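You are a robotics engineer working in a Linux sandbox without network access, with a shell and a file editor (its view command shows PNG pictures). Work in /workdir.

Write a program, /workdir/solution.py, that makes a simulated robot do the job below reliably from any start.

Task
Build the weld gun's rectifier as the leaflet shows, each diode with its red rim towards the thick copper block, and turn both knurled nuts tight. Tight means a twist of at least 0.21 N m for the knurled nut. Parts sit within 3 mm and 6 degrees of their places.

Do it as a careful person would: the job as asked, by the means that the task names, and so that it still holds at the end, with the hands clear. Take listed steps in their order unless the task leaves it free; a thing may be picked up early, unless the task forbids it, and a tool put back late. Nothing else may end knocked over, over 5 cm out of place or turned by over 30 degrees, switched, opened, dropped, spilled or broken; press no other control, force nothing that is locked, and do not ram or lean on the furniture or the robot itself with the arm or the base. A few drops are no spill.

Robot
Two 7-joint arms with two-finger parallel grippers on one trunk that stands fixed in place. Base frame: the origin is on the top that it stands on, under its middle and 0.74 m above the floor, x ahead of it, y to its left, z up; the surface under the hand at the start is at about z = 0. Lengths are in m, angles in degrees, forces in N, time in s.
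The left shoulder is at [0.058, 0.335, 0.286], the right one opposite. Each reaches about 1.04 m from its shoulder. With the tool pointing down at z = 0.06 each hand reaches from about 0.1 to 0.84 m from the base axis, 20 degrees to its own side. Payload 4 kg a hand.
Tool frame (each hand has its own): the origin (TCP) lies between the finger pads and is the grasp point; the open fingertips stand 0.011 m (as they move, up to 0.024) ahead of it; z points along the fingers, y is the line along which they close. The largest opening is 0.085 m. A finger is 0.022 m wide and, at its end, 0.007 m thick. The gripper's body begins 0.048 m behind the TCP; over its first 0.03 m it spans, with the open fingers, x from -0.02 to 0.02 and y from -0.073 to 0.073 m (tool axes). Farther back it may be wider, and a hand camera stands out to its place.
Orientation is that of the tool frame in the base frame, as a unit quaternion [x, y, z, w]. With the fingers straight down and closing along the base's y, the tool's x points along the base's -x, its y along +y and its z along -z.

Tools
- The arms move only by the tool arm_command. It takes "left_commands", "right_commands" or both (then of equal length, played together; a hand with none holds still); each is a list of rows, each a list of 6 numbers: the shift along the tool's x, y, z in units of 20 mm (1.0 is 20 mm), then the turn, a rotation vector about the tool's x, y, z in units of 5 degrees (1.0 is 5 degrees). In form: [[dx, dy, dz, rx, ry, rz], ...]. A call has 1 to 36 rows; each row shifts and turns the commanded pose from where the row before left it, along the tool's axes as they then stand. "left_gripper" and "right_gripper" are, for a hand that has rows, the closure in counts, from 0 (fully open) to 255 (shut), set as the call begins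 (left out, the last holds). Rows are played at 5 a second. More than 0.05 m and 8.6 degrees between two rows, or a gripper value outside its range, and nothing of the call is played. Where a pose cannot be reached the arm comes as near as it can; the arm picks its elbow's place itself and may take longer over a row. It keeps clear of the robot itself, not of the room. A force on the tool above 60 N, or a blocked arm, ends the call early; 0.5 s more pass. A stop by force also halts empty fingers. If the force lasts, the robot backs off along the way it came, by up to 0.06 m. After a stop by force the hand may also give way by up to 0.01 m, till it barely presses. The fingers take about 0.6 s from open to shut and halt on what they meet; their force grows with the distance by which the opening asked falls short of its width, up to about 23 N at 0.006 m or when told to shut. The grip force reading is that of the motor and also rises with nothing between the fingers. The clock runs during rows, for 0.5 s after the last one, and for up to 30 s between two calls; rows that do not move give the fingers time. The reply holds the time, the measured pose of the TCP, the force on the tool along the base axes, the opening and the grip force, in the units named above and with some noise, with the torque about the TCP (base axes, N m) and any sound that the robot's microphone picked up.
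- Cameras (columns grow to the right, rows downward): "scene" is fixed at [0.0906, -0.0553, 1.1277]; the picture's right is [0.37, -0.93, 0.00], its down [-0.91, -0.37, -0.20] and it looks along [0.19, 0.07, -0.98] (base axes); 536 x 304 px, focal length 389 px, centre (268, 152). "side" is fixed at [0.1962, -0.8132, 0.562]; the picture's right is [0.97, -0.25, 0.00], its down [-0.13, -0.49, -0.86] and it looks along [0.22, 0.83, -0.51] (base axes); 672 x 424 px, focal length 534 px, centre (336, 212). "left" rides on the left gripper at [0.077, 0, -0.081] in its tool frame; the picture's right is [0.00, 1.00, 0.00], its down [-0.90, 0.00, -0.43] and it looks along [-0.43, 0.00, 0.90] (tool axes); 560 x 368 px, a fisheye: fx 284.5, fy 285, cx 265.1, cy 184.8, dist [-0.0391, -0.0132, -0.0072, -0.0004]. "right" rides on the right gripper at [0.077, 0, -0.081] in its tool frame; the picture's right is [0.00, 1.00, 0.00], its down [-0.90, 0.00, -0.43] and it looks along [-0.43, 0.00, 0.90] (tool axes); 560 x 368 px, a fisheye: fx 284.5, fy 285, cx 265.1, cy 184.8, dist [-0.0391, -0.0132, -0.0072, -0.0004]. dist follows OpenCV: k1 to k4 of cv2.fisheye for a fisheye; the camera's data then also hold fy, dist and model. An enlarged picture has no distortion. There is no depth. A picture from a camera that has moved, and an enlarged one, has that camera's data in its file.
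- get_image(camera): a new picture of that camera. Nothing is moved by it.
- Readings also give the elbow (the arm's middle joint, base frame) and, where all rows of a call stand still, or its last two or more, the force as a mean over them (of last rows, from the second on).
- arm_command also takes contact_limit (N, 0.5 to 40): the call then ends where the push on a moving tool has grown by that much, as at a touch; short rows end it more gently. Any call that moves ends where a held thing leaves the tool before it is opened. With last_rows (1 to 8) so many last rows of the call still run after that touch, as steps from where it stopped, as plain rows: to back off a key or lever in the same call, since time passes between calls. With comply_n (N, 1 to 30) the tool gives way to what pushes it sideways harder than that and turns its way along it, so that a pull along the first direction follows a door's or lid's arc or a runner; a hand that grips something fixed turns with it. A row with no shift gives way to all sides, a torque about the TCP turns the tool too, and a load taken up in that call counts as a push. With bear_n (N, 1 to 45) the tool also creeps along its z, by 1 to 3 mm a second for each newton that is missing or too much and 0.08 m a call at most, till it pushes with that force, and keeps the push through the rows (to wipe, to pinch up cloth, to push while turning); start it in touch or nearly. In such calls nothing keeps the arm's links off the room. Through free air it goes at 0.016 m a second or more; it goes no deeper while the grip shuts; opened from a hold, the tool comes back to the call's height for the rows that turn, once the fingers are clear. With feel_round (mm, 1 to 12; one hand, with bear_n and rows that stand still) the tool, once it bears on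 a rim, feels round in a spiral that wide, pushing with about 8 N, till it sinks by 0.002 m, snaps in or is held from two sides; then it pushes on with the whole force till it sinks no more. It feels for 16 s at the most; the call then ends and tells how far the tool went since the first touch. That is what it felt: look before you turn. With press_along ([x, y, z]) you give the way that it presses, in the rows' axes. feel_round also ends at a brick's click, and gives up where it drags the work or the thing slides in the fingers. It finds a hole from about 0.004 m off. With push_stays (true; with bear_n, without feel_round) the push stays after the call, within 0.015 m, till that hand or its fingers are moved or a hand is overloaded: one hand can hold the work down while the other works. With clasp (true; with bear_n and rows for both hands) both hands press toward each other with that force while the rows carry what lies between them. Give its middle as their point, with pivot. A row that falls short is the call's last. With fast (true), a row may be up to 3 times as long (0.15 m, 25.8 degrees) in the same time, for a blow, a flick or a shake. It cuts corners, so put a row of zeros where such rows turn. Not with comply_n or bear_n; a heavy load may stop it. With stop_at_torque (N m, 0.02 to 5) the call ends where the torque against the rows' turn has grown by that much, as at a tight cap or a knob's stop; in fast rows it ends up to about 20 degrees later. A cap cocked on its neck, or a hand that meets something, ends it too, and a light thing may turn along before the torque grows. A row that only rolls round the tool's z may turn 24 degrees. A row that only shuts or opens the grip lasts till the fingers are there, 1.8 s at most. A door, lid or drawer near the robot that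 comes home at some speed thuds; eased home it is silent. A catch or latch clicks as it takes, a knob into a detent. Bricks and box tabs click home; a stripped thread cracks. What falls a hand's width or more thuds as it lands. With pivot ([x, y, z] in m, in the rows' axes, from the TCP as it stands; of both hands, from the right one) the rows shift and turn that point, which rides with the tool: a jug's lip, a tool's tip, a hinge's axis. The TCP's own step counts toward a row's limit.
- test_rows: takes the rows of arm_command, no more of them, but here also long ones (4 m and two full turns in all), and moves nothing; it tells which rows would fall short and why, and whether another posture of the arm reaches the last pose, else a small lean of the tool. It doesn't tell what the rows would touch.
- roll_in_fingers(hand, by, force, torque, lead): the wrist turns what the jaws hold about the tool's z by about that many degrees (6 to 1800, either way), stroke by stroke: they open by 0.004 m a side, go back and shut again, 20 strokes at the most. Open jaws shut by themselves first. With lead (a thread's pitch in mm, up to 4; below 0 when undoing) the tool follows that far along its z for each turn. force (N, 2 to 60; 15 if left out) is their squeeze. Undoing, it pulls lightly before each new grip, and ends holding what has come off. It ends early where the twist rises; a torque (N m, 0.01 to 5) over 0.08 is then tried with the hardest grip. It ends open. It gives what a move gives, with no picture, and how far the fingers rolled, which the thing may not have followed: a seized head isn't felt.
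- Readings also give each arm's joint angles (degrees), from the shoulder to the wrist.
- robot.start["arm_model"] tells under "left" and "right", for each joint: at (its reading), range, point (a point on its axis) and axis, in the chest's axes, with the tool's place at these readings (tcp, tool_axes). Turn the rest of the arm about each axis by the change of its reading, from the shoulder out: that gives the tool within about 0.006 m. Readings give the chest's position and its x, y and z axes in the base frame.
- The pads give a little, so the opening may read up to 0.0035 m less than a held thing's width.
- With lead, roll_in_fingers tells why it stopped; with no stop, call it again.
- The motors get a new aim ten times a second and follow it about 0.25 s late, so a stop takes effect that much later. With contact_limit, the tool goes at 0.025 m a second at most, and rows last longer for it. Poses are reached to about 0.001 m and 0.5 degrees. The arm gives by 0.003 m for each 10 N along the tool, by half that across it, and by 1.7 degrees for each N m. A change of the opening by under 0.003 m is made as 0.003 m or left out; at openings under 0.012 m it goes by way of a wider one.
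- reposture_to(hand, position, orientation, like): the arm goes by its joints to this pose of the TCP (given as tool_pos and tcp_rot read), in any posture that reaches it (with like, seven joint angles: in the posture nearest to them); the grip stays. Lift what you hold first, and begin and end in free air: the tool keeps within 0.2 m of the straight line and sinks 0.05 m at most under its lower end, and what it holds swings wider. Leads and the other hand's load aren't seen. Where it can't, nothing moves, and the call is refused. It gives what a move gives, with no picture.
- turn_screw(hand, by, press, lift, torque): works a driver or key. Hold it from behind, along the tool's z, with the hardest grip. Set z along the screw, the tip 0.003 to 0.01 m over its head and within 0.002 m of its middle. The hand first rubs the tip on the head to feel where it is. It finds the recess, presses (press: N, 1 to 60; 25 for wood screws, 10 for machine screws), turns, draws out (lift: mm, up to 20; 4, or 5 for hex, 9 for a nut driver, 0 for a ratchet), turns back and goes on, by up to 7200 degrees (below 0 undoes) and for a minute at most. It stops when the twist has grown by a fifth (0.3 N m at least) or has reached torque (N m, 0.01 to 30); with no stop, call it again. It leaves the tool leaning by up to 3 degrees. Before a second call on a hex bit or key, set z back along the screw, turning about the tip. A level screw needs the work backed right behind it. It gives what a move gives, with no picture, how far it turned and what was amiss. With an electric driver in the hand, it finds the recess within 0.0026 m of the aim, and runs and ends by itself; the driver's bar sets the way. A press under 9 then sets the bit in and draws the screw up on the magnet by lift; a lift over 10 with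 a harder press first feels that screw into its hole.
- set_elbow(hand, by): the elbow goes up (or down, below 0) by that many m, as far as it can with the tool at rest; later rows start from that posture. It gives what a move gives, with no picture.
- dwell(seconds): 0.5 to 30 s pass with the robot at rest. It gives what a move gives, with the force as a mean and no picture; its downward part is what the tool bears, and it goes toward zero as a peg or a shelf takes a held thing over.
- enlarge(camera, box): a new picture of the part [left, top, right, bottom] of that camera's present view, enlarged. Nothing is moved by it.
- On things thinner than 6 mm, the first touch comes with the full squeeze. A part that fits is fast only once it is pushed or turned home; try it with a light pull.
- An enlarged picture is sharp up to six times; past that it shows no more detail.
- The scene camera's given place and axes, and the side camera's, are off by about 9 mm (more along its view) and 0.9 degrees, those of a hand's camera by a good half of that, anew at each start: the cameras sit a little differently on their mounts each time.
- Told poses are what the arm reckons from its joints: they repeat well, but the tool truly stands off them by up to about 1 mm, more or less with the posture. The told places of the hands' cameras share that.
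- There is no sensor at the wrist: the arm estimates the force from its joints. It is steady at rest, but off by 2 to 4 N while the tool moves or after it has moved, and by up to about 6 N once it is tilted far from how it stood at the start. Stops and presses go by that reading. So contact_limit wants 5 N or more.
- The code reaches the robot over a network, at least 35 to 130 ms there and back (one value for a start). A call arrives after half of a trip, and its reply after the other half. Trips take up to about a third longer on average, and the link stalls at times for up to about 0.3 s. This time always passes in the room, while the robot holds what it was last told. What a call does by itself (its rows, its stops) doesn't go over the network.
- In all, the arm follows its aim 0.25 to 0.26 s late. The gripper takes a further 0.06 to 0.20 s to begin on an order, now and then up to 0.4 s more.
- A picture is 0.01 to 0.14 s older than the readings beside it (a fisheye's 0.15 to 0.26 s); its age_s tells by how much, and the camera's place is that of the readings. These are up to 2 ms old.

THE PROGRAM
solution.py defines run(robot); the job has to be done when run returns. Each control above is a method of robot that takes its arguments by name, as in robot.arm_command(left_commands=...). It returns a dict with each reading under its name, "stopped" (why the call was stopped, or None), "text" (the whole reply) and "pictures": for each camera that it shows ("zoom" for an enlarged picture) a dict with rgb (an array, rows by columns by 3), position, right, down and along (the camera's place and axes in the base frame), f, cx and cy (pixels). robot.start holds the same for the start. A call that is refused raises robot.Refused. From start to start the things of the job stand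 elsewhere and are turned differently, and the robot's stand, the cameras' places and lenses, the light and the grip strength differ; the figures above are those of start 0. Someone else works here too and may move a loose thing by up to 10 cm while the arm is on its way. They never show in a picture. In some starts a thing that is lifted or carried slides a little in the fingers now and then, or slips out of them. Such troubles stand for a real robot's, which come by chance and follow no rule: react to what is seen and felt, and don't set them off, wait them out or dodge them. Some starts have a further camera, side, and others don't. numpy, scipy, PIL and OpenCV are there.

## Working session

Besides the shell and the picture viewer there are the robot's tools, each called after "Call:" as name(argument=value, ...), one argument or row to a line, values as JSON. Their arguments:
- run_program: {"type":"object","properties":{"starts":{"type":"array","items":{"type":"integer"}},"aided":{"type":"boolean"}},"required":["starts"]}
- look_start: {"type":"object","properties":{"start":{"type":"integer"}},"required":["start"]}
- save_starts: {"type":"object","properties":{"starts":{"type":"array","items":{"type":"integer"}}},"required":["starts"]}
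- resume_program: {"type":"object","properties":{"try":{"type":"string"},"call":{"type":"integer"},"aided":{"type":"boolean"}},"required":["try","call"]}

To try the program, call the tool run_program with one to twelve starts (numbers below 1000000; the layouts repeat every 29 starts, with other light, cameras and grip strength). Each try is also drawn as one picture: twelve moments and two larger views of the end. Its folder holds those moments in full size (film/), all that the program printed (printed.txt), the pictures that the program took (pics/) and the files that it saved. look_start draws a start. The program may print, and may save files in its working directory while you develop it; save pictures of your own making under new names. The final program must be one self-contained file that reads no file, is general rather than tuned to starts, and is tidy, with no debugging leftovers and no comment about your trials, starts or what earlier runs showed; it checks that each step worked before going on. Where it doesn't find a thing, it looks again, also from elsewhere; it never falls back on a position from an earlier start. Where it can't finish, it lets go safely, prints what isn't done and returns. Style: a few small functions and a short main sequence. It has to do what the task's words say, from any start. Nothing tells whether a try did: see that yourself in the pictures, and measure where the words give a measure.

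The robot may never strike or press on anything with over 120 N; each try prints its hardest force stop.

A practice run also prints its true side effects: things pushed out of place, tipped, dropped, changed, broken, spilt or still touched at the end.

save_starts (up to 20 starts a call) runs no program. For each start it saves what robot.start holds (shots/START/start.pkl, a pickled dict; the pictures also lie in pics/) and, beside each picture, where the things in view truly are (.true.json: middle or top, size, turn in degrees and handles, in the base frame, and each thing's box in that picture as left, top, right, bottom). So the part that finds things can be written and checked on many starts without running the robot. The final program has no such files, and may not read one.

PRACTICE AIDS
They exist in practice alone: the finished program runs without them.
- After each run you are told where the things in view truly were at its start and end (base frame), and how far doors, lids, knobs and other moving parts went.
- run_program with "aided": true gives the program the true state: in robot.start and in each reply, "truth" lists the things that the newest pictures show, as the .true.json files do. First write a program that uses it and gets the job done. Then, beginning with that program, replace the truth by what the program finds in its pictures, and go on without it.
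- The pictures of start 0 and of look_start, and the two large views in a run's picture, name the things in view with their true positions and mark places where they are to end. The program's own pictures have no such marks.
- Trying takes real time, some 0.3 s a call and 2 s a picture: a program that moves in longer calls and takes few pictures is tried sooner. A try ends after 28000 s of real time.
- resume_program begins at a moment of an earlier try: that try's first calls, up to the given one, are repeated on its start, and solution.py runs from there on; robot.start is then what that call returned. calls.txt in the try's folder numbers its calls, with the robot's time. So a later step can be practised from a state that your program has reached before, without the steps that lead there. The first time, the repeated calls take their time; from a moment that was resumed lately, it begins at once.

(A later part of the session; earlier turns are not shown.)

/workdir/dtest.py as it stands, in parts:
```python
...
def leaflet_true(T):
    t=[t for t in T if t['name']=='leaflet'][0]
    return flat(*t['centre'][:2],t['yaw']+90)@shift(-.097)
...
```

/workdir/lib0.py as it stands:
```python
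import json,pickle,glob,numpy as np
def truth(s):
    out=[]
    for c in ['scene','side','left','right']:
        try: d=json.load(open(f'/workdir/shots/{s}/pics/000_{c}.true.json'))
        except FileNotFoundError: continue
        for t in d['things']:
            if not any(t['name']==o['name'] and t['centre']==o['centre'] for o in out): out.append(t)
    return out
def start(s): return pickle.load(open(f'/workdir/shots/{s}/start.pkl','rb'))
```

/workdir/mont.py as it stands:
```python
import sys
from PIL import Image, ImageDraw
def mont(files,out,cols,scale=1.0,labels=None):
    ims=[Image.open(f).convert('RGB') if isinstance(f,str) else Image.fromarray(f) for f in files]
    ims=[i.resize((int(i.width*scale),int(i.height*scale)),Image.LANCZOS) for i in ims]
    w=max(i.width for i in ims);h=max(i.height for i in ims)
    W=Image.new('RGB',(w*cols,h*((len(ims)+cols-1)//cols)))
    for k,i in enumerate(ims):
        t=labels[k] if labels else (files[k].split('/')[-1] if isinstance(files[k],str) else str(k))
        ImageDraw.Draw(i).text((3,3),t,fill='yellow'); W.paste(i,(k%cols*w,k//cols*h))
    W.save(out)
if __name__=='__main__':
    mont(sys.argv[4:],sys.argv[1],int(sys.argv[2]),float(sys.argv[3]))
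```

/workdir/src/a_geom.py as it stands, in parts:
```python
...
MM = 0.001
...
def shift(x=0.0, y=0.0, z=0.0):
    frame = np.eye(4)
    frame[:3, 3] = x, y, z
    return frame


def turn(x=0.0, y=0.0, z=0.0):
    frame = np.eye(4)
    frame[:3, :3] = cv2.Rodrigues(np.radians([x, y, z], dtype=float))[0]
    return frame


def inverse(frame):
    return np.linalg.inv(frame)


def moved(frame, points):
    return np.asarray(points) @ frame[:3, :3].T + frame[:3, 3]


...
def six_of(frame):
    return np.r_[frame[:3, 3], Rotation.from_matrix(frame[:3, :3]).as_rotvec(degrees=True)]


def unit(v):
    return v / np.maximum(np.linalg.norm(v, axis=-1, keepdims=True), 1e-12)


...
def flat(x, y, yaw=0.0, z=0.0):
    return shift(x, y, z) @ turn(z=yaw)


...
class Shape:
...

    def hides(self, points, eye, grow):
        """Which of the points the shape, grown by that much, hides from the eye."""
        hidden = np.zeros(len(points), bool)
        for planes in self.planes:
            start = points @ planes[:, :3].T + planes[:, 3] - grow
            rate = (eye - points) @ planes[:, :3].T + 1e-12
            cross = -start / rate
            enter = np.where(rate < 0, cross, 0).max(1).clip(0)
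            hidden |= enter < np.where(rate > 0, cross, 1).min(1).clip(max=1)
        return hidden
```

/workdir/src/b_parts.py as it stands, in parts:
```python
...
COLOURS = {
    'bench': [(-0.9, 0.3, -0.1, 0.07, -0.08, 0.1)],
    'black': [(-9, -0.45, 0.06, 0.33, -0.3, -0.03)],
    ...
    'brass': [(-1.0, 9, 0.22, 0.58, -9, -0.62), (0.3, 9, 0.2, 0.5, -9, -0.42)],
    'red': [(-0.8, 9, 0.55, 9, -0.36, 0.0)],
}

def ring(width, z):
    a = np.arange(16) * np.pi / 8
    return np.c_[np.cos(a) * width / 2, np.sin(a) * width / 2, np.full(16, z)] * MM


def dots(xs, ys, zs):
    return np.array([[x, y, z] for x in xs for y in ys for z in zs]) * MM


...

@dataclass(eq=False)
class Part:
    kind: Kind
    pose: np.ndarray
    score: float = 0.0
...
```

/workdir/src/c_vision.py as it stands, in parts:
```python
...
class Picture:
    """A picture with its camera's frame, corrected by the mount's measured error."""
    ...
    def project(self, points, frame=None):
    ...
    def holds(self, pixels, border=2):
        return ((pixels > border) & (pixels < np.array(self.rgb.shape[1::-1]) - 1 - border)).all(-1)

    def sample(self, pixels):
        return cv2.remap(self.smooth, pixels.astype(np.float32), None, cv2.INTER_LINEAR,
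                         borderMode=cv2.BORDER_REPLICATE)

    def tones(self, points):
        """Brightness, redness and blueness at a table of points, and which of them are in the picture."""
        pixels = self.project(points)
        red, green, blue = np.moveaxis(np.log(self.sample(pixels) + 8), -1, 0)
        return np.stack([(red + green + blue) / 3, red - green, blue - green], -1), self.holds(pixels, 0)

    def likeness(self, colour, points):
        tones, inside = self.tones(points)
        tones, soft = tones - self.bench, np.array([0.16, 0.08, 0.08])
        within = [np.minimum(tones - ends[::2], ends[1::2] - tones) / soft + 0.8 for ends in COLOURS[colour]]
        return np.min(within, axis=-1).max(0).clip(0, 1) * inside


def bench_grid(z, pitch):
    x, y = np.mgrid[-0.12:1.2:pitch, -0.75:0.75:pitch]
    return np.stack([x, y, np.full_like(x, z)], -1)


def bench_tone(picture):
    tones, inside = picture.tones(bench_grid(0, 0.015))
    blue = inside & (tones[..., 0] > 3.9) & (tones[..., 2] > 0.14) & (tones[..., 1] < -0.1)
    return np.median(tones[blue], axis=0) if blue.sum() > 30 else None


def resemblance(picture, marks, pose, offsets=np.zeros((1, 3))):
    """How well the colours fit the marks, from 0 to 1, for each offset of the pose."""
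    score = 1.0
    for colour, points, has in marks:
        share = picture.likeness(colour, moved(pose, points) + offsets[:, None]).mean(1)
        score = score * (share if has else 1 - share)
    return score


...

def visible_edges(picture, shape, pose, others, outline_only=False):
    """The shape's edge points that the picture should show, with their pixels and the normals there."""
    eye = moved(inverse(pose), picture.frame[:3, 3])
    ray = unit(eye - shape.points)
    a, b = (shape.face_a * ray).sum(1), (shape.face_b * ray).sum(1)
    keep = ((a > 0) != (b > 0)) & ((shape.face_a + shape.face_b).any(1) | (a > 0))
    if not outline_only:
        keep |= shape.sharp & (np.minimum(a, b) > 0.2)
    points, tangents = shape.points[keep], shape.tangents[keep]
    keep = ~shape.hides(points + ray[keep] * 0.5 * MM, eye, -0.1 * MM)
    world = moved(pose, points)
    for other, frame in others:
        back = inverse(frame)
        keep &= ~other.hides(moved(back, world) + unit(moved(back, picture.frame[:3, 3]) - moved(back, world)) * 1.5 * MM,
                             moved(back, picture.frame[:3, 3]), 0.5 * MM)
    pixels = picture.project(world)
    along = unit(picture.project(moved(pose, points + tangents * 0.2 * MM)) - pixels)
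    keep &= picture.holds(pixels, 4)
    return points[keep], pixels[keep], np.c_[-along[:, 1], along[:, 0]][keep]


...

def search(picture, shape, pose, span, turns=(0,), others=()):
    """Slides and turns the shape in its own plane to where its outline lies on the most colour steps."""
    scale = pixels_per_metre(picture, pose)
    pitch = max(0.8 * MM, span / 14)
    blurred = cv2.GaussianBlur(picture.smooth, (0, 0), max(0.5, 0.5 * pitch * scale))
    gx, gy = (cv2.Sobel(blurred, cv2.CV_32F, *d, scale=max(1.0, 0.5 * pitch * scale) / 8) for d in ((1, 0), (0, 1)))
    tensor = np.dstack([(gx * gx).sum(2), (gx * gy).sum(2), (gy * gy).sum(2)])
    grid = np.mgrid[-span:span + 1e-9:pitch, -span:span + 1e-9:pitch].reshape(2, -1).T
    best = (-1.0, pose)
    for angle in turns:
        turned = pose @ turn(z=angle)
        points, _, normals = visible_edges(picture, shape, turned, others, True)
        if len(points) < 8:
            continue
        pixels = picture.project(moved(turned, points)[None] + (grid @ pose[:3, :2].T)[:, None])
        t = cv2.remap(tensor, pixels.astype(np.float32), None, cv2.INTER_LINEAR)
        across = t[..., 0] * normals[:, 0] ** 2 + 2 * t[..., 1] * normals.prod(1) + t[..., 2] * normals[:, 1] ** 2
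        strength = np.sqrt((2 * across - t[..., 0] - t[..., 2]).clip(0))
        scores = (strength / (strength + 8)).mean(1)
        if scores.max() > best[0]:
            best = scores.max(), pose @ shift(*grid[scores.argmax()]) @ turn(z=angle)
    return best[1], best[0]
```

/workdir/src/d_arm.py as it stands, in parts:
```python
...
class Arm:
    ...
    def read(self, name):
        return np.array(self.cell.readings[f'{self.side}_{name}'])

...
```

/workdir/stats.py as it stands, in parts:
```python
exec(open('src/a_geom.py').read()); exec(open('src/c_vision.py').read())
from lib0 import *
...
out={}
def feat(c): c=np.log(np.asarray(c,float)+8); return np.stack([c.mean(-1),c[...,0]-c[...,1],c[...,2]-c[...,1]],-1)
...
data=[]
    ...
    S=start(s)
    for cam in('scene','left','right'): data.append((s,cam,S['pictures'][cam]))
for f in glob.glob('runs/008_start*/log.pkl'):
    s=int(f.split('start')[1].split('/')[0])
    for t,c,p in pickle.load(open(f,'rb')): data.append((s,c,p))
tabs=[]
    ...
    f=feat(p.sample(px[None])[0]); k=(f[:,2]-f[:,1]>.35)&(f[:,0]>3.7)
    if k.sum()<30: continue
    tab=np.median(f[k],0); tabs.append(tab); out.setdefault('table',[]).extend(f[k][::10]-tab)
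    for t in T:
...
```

```bash
cd /workdir; python3 - <<'E'
s=open('/workdir/src/c_vision.py').read()
a=s.index('def resemblance'); b=s.index('def visible_edges')
s=s[:a]+'''def resemblance(pictures, marks, pose, offsets=np.zeros((1, 3))):
    """How well the colours fit the marks, from 0 to 1, for each offset of the pose."""
    score = 1.0
    for colour, points, has in marks:
        share = np.mean([p.likeness(colour, moved(pose, points) + offsets[:, None]).mean(1) for p in pictures], axis=0)
        score = score * (share if has else 1 - share)
    return score


def scan(pictures, marks, pose, span, turns, steps=15):
    """Slides and turns the marks in their own plane to where their colours fit best."""
    offsets = np.mgrid[-span:span:steps * 1j, -span:span:steps * 1j].reshape(2, -1).T @ pose[:3, :2].T
    scores = np.array([resemblance(pictures, marks, pose @ turn(z=angle), offsets) for angle in turns])
    near_best = scores >= 0.95 * scores.max()
    i = (scores * near_best).sum(1).argmax()
    return shift(*offsets[near_best[i]].mean(0)) @ pose @ turn(z=turns[i]), scores.max()


def hidden(picture, points, screens, grow):
    """Which of the points lie behind one of the screens."""
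    eye, covered = picture.frame[:3, 3], np.zeros(len(points), bool)
    points = points + unit(eye - points) * 1.5 * MM
    for shape, frame in screens:
        back = inverse(frame)
        if len(points) and shape.may_hide(moved(back, points), moved(back, eye), grow):
            covered |= shape.hides(moved(back, points), moved(back, eye), grow)
    return covered


'''+s[b:]
a=s.index('def search(')
s=s[:a].rstrip()+'\n'
a=s.index("    for other, frame in others:"); b=s.index("    pixels = picture.project(world)")
s=s[:a]+"    keep &= ~hidden(picture, world, screens, 0.5 * MM)\n"+s[b:]
s=s.replace('others','screens')
s=s.replace("& (tones[..., 2] > 0.14) & (tones[..., 1] < -0.1)","& (tones[..., 2] - tones[..., 1] > 0.33)").replace(" if blue.sum() > 30 else None","")
open('/workdir/src/c_vision.py','w').write(s)
s=open('/workdir/src/a_geom.py').read()
s=s.replace('''    def hides(self''','''    def may_hide(self, points, eye, grow):
        off_line = np.linalg.norm(np.cross(unit(points - eye), self.middle - eye), axis=1)
        return off_line.min() < self.radius + 2 * grow

    def hides(self''')
open('/workdir/src/a_geom.py','w').write(s)
s=open('/workdir/src/b_parts.py').read()
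s=s.replace("""    'red': [""","""    'paper': [(0.05, 9, 0.2, 0.45, -0.48, -0.25)],
    'red': [""")
s=s.replace('''WALL = ''','''LEAFLET_MARKS = (
    ('paper', np.array([[147 * s, y, 266 * s] for s in (0.02, 0.2, 0.4, 0.6) for y in range(-204, 205, 51)]) * MM, True),
    ('bench', dots([-12], range(-200, 201, 50), [0]), True),
    ('paper', np.array([[147 * s, y, 266 * s] for s in (0.03, 0.1, 0.2, 0.3) for y in (-218, 218)]) * MM, False))
WALL = ''')
open('/workdir/src/b_parts.py','w').write(s)
E
cat > /tmp/lf.py <<'E'
import sys; sys.path.insert(0,'/workdir')
from dtest import *
def find_leaflet(pictures):
    grid = bench_grid(0.1, 0.01)
    paper = sum(p.likeness('paper', grid) for p in pictures).astype(np.float32)
    amount = cv2.GaussianBlur(paper, (0, 0), 8)
    pose = flat(*grid[np.unravel_index(amount.argmax(), amount.shape)][:2])
    for span, turns, steps in ((0.2, np.arange(-180, 180, 6), 31), (0.03, np.arange(-8, 8.1, 1), 21)):
        pose, score = scan(pictures, LEAFLET_MARKS, pose, span, turns, steps)
    return pose, score
I=[]
for f in sorted(glob.glob('runs/008_start*/log.pkl')):
    s=int(f.split('start')[1].split('/')[0]); T=truth(s); lf=leaflet_true(T)
    for tag,c,d in pickle.load(open(f,'rb')):
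        if tag=='B' or c=='scene': continue
        p=Picture(d); p.bench=bench_tone(p); t0=time.time()
        pose,sc=find_leaflet([p]); m=six_of(inverse(lf)@pose)
        t,ins=p.tones(moved(lf,LEAFLET_MARKS[0][1])[None])
        print(s,c,p.bench,'%.2f'%sc,m[:2]*1000,m[5].round(1),'%.1fs'%(time.time()-t0),np.median((t-p.bench)[ins],0))
E
python3 /tmp/lf.py
```

```text
0 left [ 4.964 -0.266  0.258] 0.32 [-404.499 -711.878] 86.0 0.6s [ 0.183  0.251 -0.288]
0 right [ 4.906 -0.208  0.249] 0.66 [10.496  0.415] 0.0 0.6s [ 0.018  0.231 -0.282]
14 left [ 4.686 -0.217  0.2  ] 0.51 [ 117.418 -242.82 ] 74.0 0.7s [ 0.187  0.264 -0.303]
14 right [ 4.711 -0.186  0.209] 0.69 [  2.78  -51.896] 1.0 0.6s [ 0.503  0.253 -0.297]
26 left [ 4.859 -0.288  0.252] 0.32 [-220.017 -537.256] -81.0 0.7s [ 0.329  0.25  -0.292]
26 right [ 4.922 -0.241  0.22 ] 0.68 [ 12.963 -19.917] 2.0 0.7s [ 0.043  0.226 -0.279]
47 left [ 4.257 -0.207  0.2  ] 0.10 [-507.017 -808.094] 139.0 0.7s [ 0.951  0.383 -0.368]
47 right [ 4.885 -0.191  0.207] 0.66 [2.942 5.004] 1.0 0.6s [ 0.342  0.255 -0.306]
7 left [ 4.861 -0.234  0.29 ] 0.57 [ 5.327 24.064] 0.0 0.7s [ 0.205  0.192 -0.247]
7 right [ 4.861 -0.306  0.337] 0.97 [ 3.658 -1.935] 0.0 0.7s [ 0.458  0.26  -0.311]
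9 left [ 4.877 -0.251  0.268] 0.92 [ 5.24  -4.949] 1.0 0.7s [ 0.307  0.24  -0.28 ]
9 right [ 4.897 -0.22   0.249] 0.71 [7.217 8.09 ] 1.0 0.7s [ 0.097  0.216 -0.277]
```

```bash
cd /workdir; python3 -c "
import pickle
from mont import mont
I=[];N=[]
for s in (0,14,26,47):
    L=pickle.load(open(f'runs/008_start{s}/log.pkl','rb'))
    for t,c,p in L:
        if t=='A': I.append(p['rgb']);N.append(f'{s} {t} {c}')
mont(I[:12],'tmp/m.png',3,.9,N)
"
```

```text
(no output)
```

View /workdir/tmp/m.png

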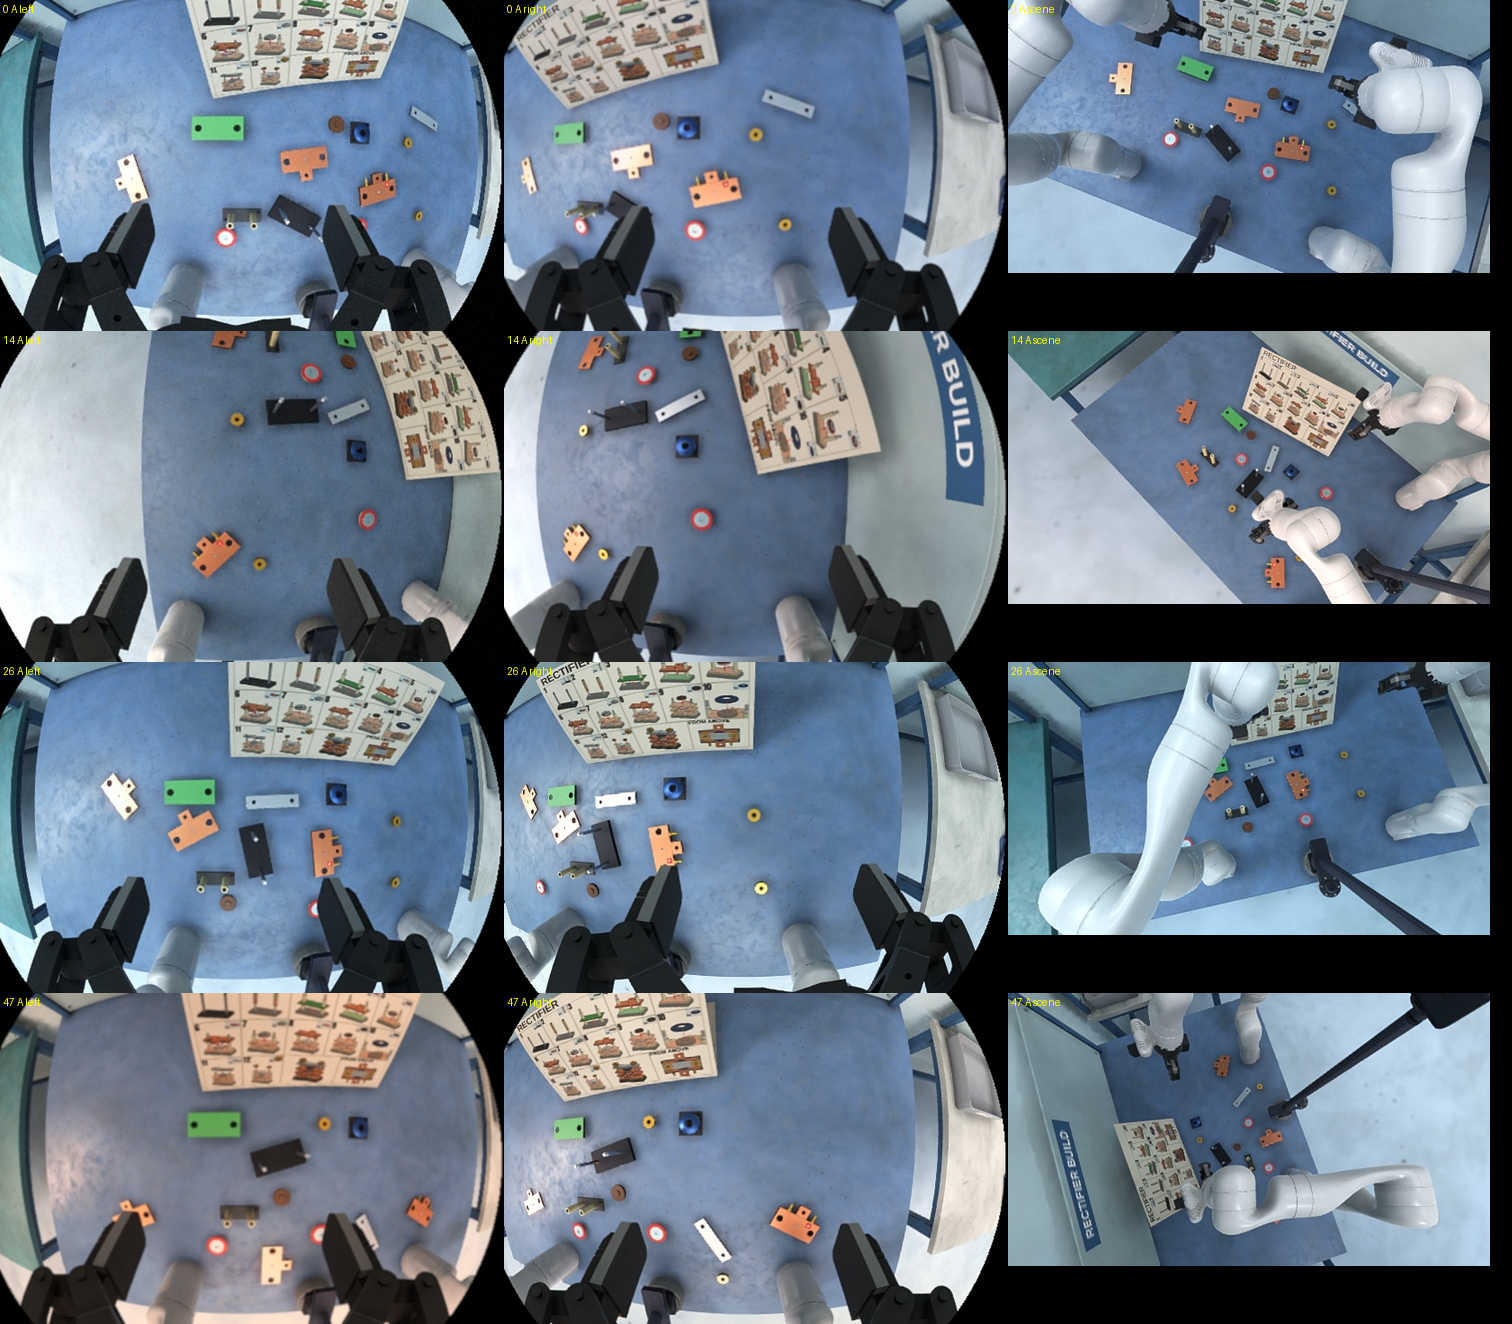

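```bash
cd /workdir; python3 - <<'E'
s=open('/workdir/src/c_vision.py').read()
a=s.index('def bench_tone'); b=s.index('def resemblance')
s=s[:a]+'''def bench_tone(picture):
    """The colour of the bench, which is mostly bare just ahead of the shoulders."""
    tones, inside = picture.tones(dots(range(200, 460, 10), range(-250, 251, 10), [0])[None])
    return np.median(tones[inside], axis=0)


'''+s[b:]
s=s.replace("share = np.mean([p.likeness(colour, moved(pose, points) + offsets[:, None]).mean(1) for p in pictures], axis=0)",
"share = np.max([p.likeness(colour, moved(pose, points) + offsets[:, None]) for p in pictures], axis=0).mean(1)")
open('/workdir/src/c_vision.py','w').write(s)
s=open('/workdir/src/b_parts.py').read()
a=s.index('LEAFLET_MARKS'); b=s.index('WALL =')
s=s[:a]+s[b:]
s=s.replace("'paper': [(0.05, 9, 0.2, 0.45, -0.48, -0.25)]","'paper': [(-0.15, 9, 0.16, 0.42, -0.45, -0.21)]")
s=s.replace('''

@dataclass(eq=False)
class Part''','''

def leaflet_marks(margin):
    """Paper within the leaflet's lower edge and bare bench around it."""
    along = np.linspace(margin - 210, 210 - margin, 8)
    return (('paper', dots([0.48 * margin], along, [0.88 * margin]), True), ('bench', dots([-margin], along, [0]), True),
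            *(('bench', dots((0, 15, 30), [side * (210 + margin)], [0]), True) for side in (1, -1)),
            *(('paper', dots([0], [side * (210 - margin)], [0]) + np.outer((.05, .1, .15), [.147, 0, .266]), True)
              for side in (1, -1)))


@dataclass(eq=False)
class Part''')
open('/workdir/src/b_parts.py','w').write(s)
E
cat > /tmp/lf.py <<'E'
import sys; sys.path.insert(0,'/workdir')
from dtest import *
def find_leaflet(pictures):
    pose, s0 = scan(pictures, leaflet_marks(30), flat(0.6, 0), 0.45, np.arange(-180, 180, 10), 37)
    pose, score = scan(pictures, leaflet_marks(7), pose, 0.05, np.arange(-10, 10.1, 1), 25)
    return pose, s0,score
for f in sorted(glob.glob('runs/008_start*/log.pkl')):
    s=int(f.split('start')[1].split('/')[0]); T=truth(s); lf=leaflet_true(T); P={}; B={}
    for tag,c,d in pickle.load(open(f,'rb')):
        if c=='scene': continue
        p=Picture(d); p.bench=B.setdefault(c,bench_tone(p)); P[tag+c[0]]=p
    for ks in (['Al'],['Ar'],['Al','Bl'],['Ar','Br'],list(P)):
        t0=time.time(); pose,s0,sc=find_leaflet([P[k] for k in ks]); m=six_of(inverse(lf)@pose)
        print(s,ks,P[ks[0]].bench,'%.2f %.2f'%(s0,sc),m[:2]*1000,m[5].round(1),'%.1fs'%(time.time()-t0))
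L=pickle.load(open('runs/006_start0/log.pkl','rb'))
for e in L[::3]:
    c=np.log(e['pic']['rgb'].reshape(-1,3)+8.); t=np.c_[c.mean(1),c[:,0]-c[:,1],c[:,2]-c[:,1]]; k=t[:,2]-t[:,1]>.3
    print(e['hand'],e['tag'],np.median(t[k],0))
E
python3 /tmp/lf.py
```

```text
0 ['Al'] [ 4.965 -0.244  0.241] 0.39 0.31 [ 1.848 -3.742] -1.0 0.3s
0 ['Ar'] [ 5.022 -0.137  0.191] 0.13 0.03 [-41.979 -95.478] 57.0 0.3s
0 ['Al', 'Bl'] [ 4.965 -0.244  0.241] 0.42 0.31 [ 1.884 -1.659] -1.0 0.7s
0 ['Ar', 'Br'] [ 5.022 -0.137  0.191] 0.51 0.17 [162.004 337.929] -50.0 0.7s
0 ['Al', 'Ar', 'Bl', 'Br'] [ 4.965 -0.244  0.241] 0.86 0.90 [240.972  14.377] 178.0 1.4s
14 ['Al'] [ 4.723 -0.217  0.198] 0.33 0.12 [ 63.175 -55.864] 26.0 0.3s
14 ['Ar'] [ 4.92  -0.108  0.163] 0.04 0.01 [102.424 -42.43 ] 31.0 0.3s
14 ['Al', 'Bl'] [ 4.723 -0.217  0.198] 0.84 0.33 [  0.949 -11.102] 1.0 0.7s
14 ['Ar', 'Br'] [ 4.92  -0.108  0.163] 0.50 0.26 [1.008 2.555] 1.0 0.7s
14 ['Al', 'Ar', 'Bl', 'Br'] [ 4.723 -0.217  0.198] 0.88 1.00 [ 2.994 -0.273] 1.0 1.4s
26 ['Al'] [ 4.866 -0.286  0.256] 0.53 0.32 [-0.422 10.118] -1.0 0.3s
26 ['Ar'] [ 5.018 -0.198  0.187] 0.25 0.05 [23.357 30.6  ] -8.0 0.4s
26 ['Al', 'Bl'] [ 4.866 -0.286  0.256] 0.75 1.00 [248.262  17.707] -175.0 0.8s
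26 ['Ar', 'Br'] [ 5.018 -0.198  0.187] 0.53 0.31 [ 31.862 226.703] -40.0 0.8s
26 ['Al', 'Ar', 'Bl', 'Br'] [ 4.866 -0.286  0.256] 1.00 1.00 [250.416  49.421] -175.0 1.6s
47 ['Al'] [ 4.86  -0.057  0.126] 0.31 0.22 [-5.111  9.145] -2.0 0.4s
47 ['Ar'] [ 5.028 -0.124  0.17 ] 0.29 0.09 [-0.809 10.933] -0.0 0.4s
47 ['Al', 'Bl'] [ 4.86  -0.057  0.126] 0.62 0.42 [  12.592 -205.971] 35.0 0.7s
47 ['Ar', 'Br'] [ 5.028 -0.124  0.17 ] 0.99 0.59 [ 97.461 373.425] -32.0 0.7s
47 ['Al', 'Ar', 'Bl', 'Br'] [ 4.86  -0.057  0.126] 1.00 1.00 [-3.107  7.364] -0.0 1.4s
7 ['Al'] [ 4.927 -0.221  0.27 ] 0.15 0.10 [234.319  20.776] -179.0 0.3s
7 ['Ar'] [ 4.824 -0.32   0.346] 0.59 0.42 [-3.872 -4.648] 1.0 0.4s
7 ['Al', 'Bl'] [ 4.927 -0.221  0.27 ] 0.39 0.25 [ 4.903 -7.344] -1.0 0.8s
7 ['Ar', 'Br'] [ 4.824 -0.32   0.346] 0.60 0.67 [-6.161 -6.502] -0.0 0.9s
7 ['Al', 'Ar', 'Bl', 'Br'] [ 4.927 -0.221  0.27 ] 0.89 0.67 [-2.121 -6.443] -0.0 1.4s
9 ['Al'] [ 4.896 -0.26   0.275] 0.50 0.31 [-1.028 -4.023] 1.0 0.3s
9 ['Ar'] [ 4.987 -0.182  0.211] 0.24 0.04 [100.498 -41.782] 29.0 0.3s
9 ['Al', 'Bl'] [ 4.896 -0.26   0.275] 1.00 1.00 [ 238.383 -201.265] 1.0 0.7s
9 ['Ar', 'Br'] [ 4.987 -0.182  0.211] 1.00 1.00 [234.706 108.776] -179.0 0.7s
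9 ['Al', 'Ar', 'Bl', 'Br'] [ 4.896 -0.26   0.275] 1.00 1.00 [251.624 -16.454] -177.0 1.5s
right block [ 4.842 -0.246  0.277]
right block [ 5.029 -0.171  0.219]
right block [ 4.962 -0.161  0.211]
right yoke [ 4.818 -0.187  0.238]
right spring [ 4.836 -0.24   0.28 ]
right tie [ 4.929 -0.243  0.277]
right side_nut [ 5.004 -0.195  0.224]
right side_puck [ 5.082 -0.195  0.182]
left plate [ 4.882 -0.264  0.265]
left plate [ 5.036 -0.228  0.231]
left tie [ 4.977 -0.24   0.246]
left board [ 5.031 -0.207  0.209]
left side_sleeve [ 4.788 -0.241  0.232]
```

```bash
cd /workdir; python3 - <<'E'
s=open('/workdir/src/c_vision.py').read()
a=s.index('def bench_tone'); b=s.index('def resemblance')
s=s[:a]+'''def bench_tone(picture):
    """The colour of the bench where it shines least; it is mostly bare just ahead of the shoulders."""
    tones, inside = picture.tones(dots(range(150, 500, 10), range(-300, 301, 10), [0])[None])
    tones = tones[inside][np.argsort(tones[inside] @ [0, 1, -1])]
    return np.median(tones[len(tones) // 20:len(tones) // 3], axis=0)


'''+s[b:]
s=s.replace("""        share = np.max([p.likeness(colour, moved(pose, points) + offsets[:, None]) for p in pictures], axis=0).mean(1)
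""","""        alike, seen = np.sum([p.likeness(colour, moved(pose, points) + offsets[:, None]) for p in pictures], axis=0)
        share = (alike / seen.clip(1)).mean(1)
""")
s=s.replace("max(0).clip(0, 1) * inside","max(0).clip(0, 1) * inside, inside")
open('/workdir/src/c_vision.py','w').write(s)
s=open('/workdir/stats.py').read()
s=s.replace("exec(open('src/c_vision.py').read())","exec(open('src/b_parts.py').read()); exec(open('src/c_vision.py').read())")
s=s.replace("for cam in('scene','left','right'): data.append","for cam in('left','right'): data.append")
s=s.replace("data.append((s,c,p))","c!='scene' and data.append((s,c,p))")
s=s.replace("""    tab=np.median(f[k],0); tabs.append(tab); out.setdefault('table',[]).extend(f[k][::10]-tab)""","""    tab=bench_tone(p); tabs.append(tab); out.setdefault('table',[]).extend(f[(f[:,0]>4.0)&(f[:,2]-f[:,1]>.12)][::10]-tab)
    t=[t for t in T if t['name']=='leaflet'][0]; lf=flat(*t['centre'][:2],t['yaw']+90)@shift(-.097)
    W=moved(lf,np.array([[.147*s,y,.266*s] for s in (.05,.33,.6) for y in (-.17,-.08,0,.08,.17)])); px=p.project(W); px=px[p.holds(px)]
    if len(px)>3:
        F=feat(p.sample(px[None])[0])-tab; out.setdefault('paper',[]).extend(F[F[:,0]>np.median(F[:,0])])""").replace("    if k.sum()<30: continue\n","").replace("cream=(","paper=(255,150,200),cream=(").replace("def ring(","def ring_(").replace("ring(2","ring_(2").replace("ring(1","ring_(1").replace("ring(9","ring_(9")
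open('/workdir/stats.py','w').write(s)
E
python3 stats.py | tr -d '\n' | sed 's/\]\]/]]\n/g'
```

```text
table abs [[ 4.58  4.66  4.92  5.14  5.27] [-0.37 -0.34 -0.27 -0.15 -0.04] [ 0.11  0.18  0.26  0.34  0.36]]
table 5087[[-0.55 -0.16  0.01  0.15  0.3 ] [-0.12 -0.02  0.01  0.07  0.19] [-0.23 -0.07 -0.01  0.01  0.04]]
paper 823[[ 0.08  0.31  0.42  0.52  0.61] [ 0.18  0.21  0.27  0.29  0.32] [-0.34 -0.32 -0.3  -0.27 -0.24]]
green 666[[-1.19 -0.1  -0.    0.15  0.28] [-0.52 -0.46 -0.39 -0.22 -0.1 ] [-0.84 -0.79 -0.72 -0.58 -0.44]]
copper 848[[-2.79 -0.37  0.01  0.42  0.64] [ 0.21  0.32  0.64  0.74  1.01] [-0.59 -0.57 -0.5  -0.32 -0.21]]
brown 480[[-0.74 -0.62 -0.5  -0.33 -0.16] [ 0.34  0.41  0.53  0.59  0.63] [-0.54 -0.5  -0.42 -0.33 -0.27]]
blue 864[[-1.   -0.81 -0.64 -0.19  0.08] [-0.31 -0.28 -0.24 -0.19 -0.13] [ 0.16  0.25  0.3   0.33  0.36]]
stand 432[[-1.26 -1.05 -0.82 -0.57 -0.32] [-0.11  0.    0.11  0.18  0.22] [-0.18 -0.15 -0.08  0.07  0.2 ]]
cream 91[[-2.95 -2.28 -0.41  0.02  0.32] [ 0.17  0.21  0.28  0.35  0.37] [-0.66 -0.58 -0.48 -0.4  -0.27]]
steel 480[[-1.13  0.16  0.31  0.48  0.64] [ 0.08  0.11  0.16  0.2   0.25] [-0.26 -0.22 -0.18 -0.15 -0.13]]
brass 896[[-0.82 -0.41 -0.07  0.11  0.33] [ 0.21  0.33  0.4   0.44  0.46] [-1.06 -1.01 -0.92 -0.75 -0.32]]
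black 414[[-1.81 -1.32 -1.09 -0.7  -0.45] [ 0.01  0.1   0.18  0.21  0.23] [-0.21 -0.16 -0.13 -0.05  0.04]]
red 728[[-0.91 -0.3  -0.15  0.08  0.27] [ 0.22  0.65  1.06  1.3   1.43] [-0.29 -0.26 -0.21 -0.17 -0.13]]
dwhite 768[[-1.26  0.17  0.35  0.54  0.66] [ 0.    0.05  0.12  0.22  0.36] [-0.29 -0.25 -0.19 -0.17 -0.15]]
```

View /workdir/tmp/m.png

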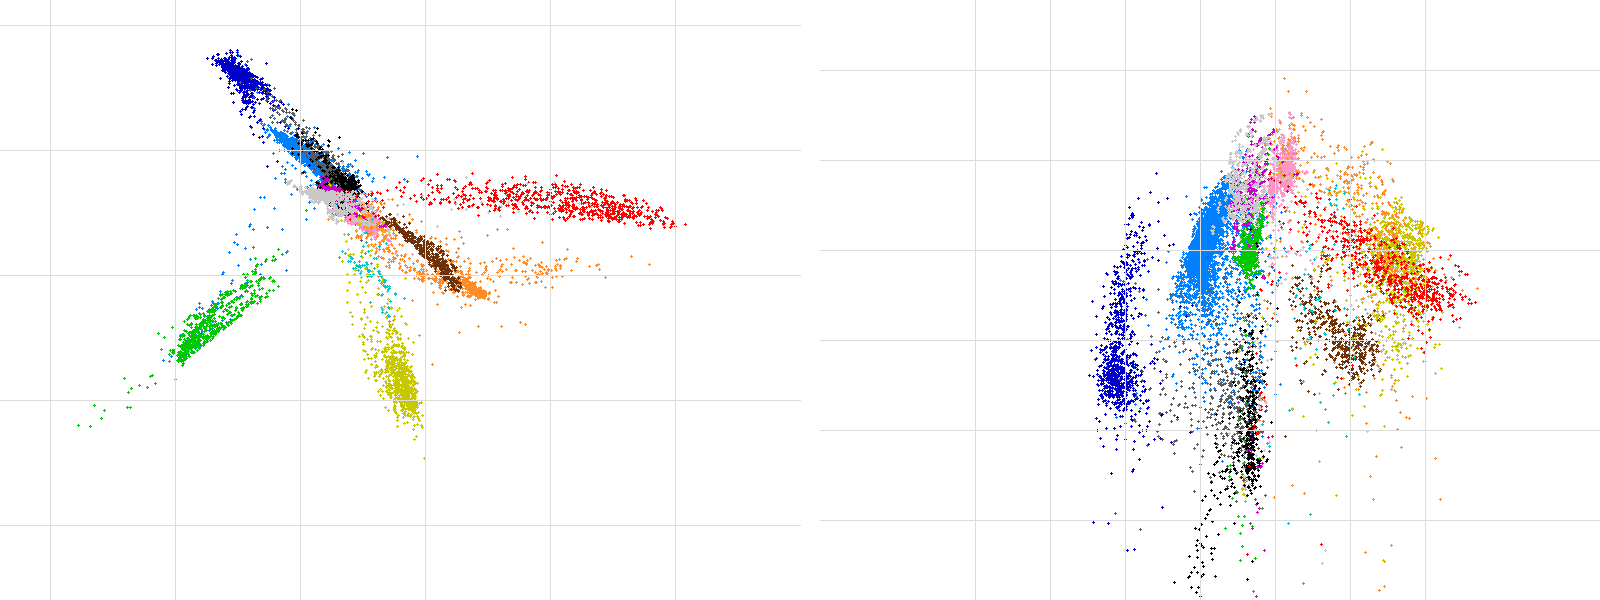

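```bash
cd /workdir; python3 - <<'E'
s=open('/workdir/src/b_parts.py').read()
s=s.replace("'paper': [(-0.15, 9, 0.16, 0.42, -0.45, -0.21)]","'paper': [(0.0, 9, 0.19, 0.4, -0.42, -0.25)]")
s=s.replace("'bench': [(-0.9, 0.3, -0.1, 0.07, -0.08, 0.1)]","'bench': [(-0.8, 0.32, -0.13, 0.11, -0.1, 0.1)]")
s=s.replace("np.outer((.05, .1, .15),","np.outer((.05, .2, .35, .5, .65),")
open('/workdir/src/b_parts.py','w').write(s)
E
sed -i 's/np.arange(-180, 180, 10)/np.arange(-120, 121, 8)/; /^L=pickle/,$d' /tmp/lf.py; python3 /tmp/lf.py
```

```text
0 ['Al'] [ 4.943 -0.28   0.273] 0.37 0.33 [ 3.564 -4.391] -1.0 0.3s
0 ['Ar'] [ 4.951 -0.186  0.24 ] 0.35 0.21 [ 9.013 -0.356] 0.0 0.3s
0 ['Al', 'Bl'] [ 4.943 -0.28   0.273] 0.26 0.12 [ 1.352 -0.224] -1.0 0.7s
0 ['Ar', 'Br'] [ 4.951 -0.186  0.24 ] 0.23 0.08 [ 9.013 -0.356] 0.0 0.7s
0 ['Al', 'Ar', 'Bl', 'Br'] [ 4.943 -0.28   0.273] 0.21 0.12 [ 5.512 -0.442] -1.0 1.4s
14 ['Al'] [ 4.692 -0.231  0.211] 0.21 0.12 [ 81.317 -92.241] 32.0 0.3s
14 ['Ar'] [ 4.739 -0.18   0.208] 0.02 0.01 [ 71.364 -63.416] 30.0 0.3s
14 ['Al', 'Bl'] [ 4.692 -0.231  0.211] 0.41 0.20 [1.83  1.366] -1.0 0.7s
14 ['Ar', 'Br'] [ 4.739 -0.18   0.208] 0.54 0.22 [-0.701 -0.094] 1.0 0.7s
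14 ['Al', 'Ar', 'Bl', 'Br'] [ 4.692 -0.231  0.211] 0.45 0.17 [-0.919 -4.255] 1.0 1.4s
26 ['Al'] [ 4.817 -0.318  0.277] 0.43 0.32 [-0.422 10.118] -1.0 0.3s
26 ['Ar'] [ 4.973 -0.233  0.218] 0.26 0.06 [23.528 77.597] -19.0 0.3s
26 ['Al', 'Bl'] [ 4.817 -0.318  0.277] 0.26 0.24 [-0.539  9.939] 0.0 0.7s
26 ['Ar', 'Br'] [ 4.973 -0.233  0.218] 0.12 0.08 [ 10.978 -16.067] 1.0 0.7s
26 ['Al', 'Ar', 'Bl', 'Br'] [ 4.817 -0.318  0.277] 0.10 0.04 [-0.539  9.939] 0.0 1.4s
47 ['Al'] [ 4.836 -0.079  0.142] 0.43 0.24 [-5.401  4.989] -1.0 0.3s
47 ['Ar'] [ 4.972 -0.151  0.189] 0.38 0.21 [-0.373 -0.621] 1.0 0.3s
47 ['Al', 'Bl'] [ 4.836 -0.079  0.142] 0.40 0.07 [-9.267  9.436] -2.0 0.7s
47 ['Ar', 'Br'] [ 4.972 -0.151  0.189] 0.11 0.04 [-0.307 -0.401] 2.0 0.7s
47 ['Al', 'Ar', 'Bl', 'Br'] [ 4.836 -0.079  0.142] 0.12 0.07 [-5.111  7.401] -1.0 1.3s
7 ['Al'] [ 4.729 -0.289  0.325] 0.12 0.01 [234.465  18.697] -179.0 0.3s
7 ['Ar'] [ 4.74  -0.335  0.36 ] 0.59 0.36 [-3.55   1.485] -1.0 0.3s
7 ['Al', 'Bl'] [ 4.729 -0.289  0.325] 0.32 0.11 [ 3.745 -9.195] -0.0 0.7s
7 ['Ar', 'Br'] [ 4.74  -0.335  0.36 ] 0.21 0.13 [-1.997 -4.628] 0.0 0.7s
7 ['Al', 'Ar', 'Bl', 'Br'] [ 4.729 -0.289  0.325] 0.26 0.12 [ 2.17  -6.712] 0.0 1.4s
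9 ['Al'] [ 4.847 -0.278  0.294] 0.52 0.27 [-0.8   3.59] 0.0 0.4s
9 ['Ar'] [ 4.899 -0.207  0.248] 0.21 0.18 [5.188 1.265] 2.0 0.3s
9 ['Al', 'Bl'] [ 4.847 -0.278  0.294] 0.25 0.09 [ 0.988 -0.711] 0.0 0.7s
9 ['Ar', 'Br'] [ 4.899 -0.207  0.248] 0.06 0.02 [5.188 1.265] 2.0 0.7s
9 ['Al', 'Ar', 'Bl', 'Br'] [ 4.847 -0.278  0.294] 0.13 0.07 [1.133 1.367] 0.0 1.4s
```

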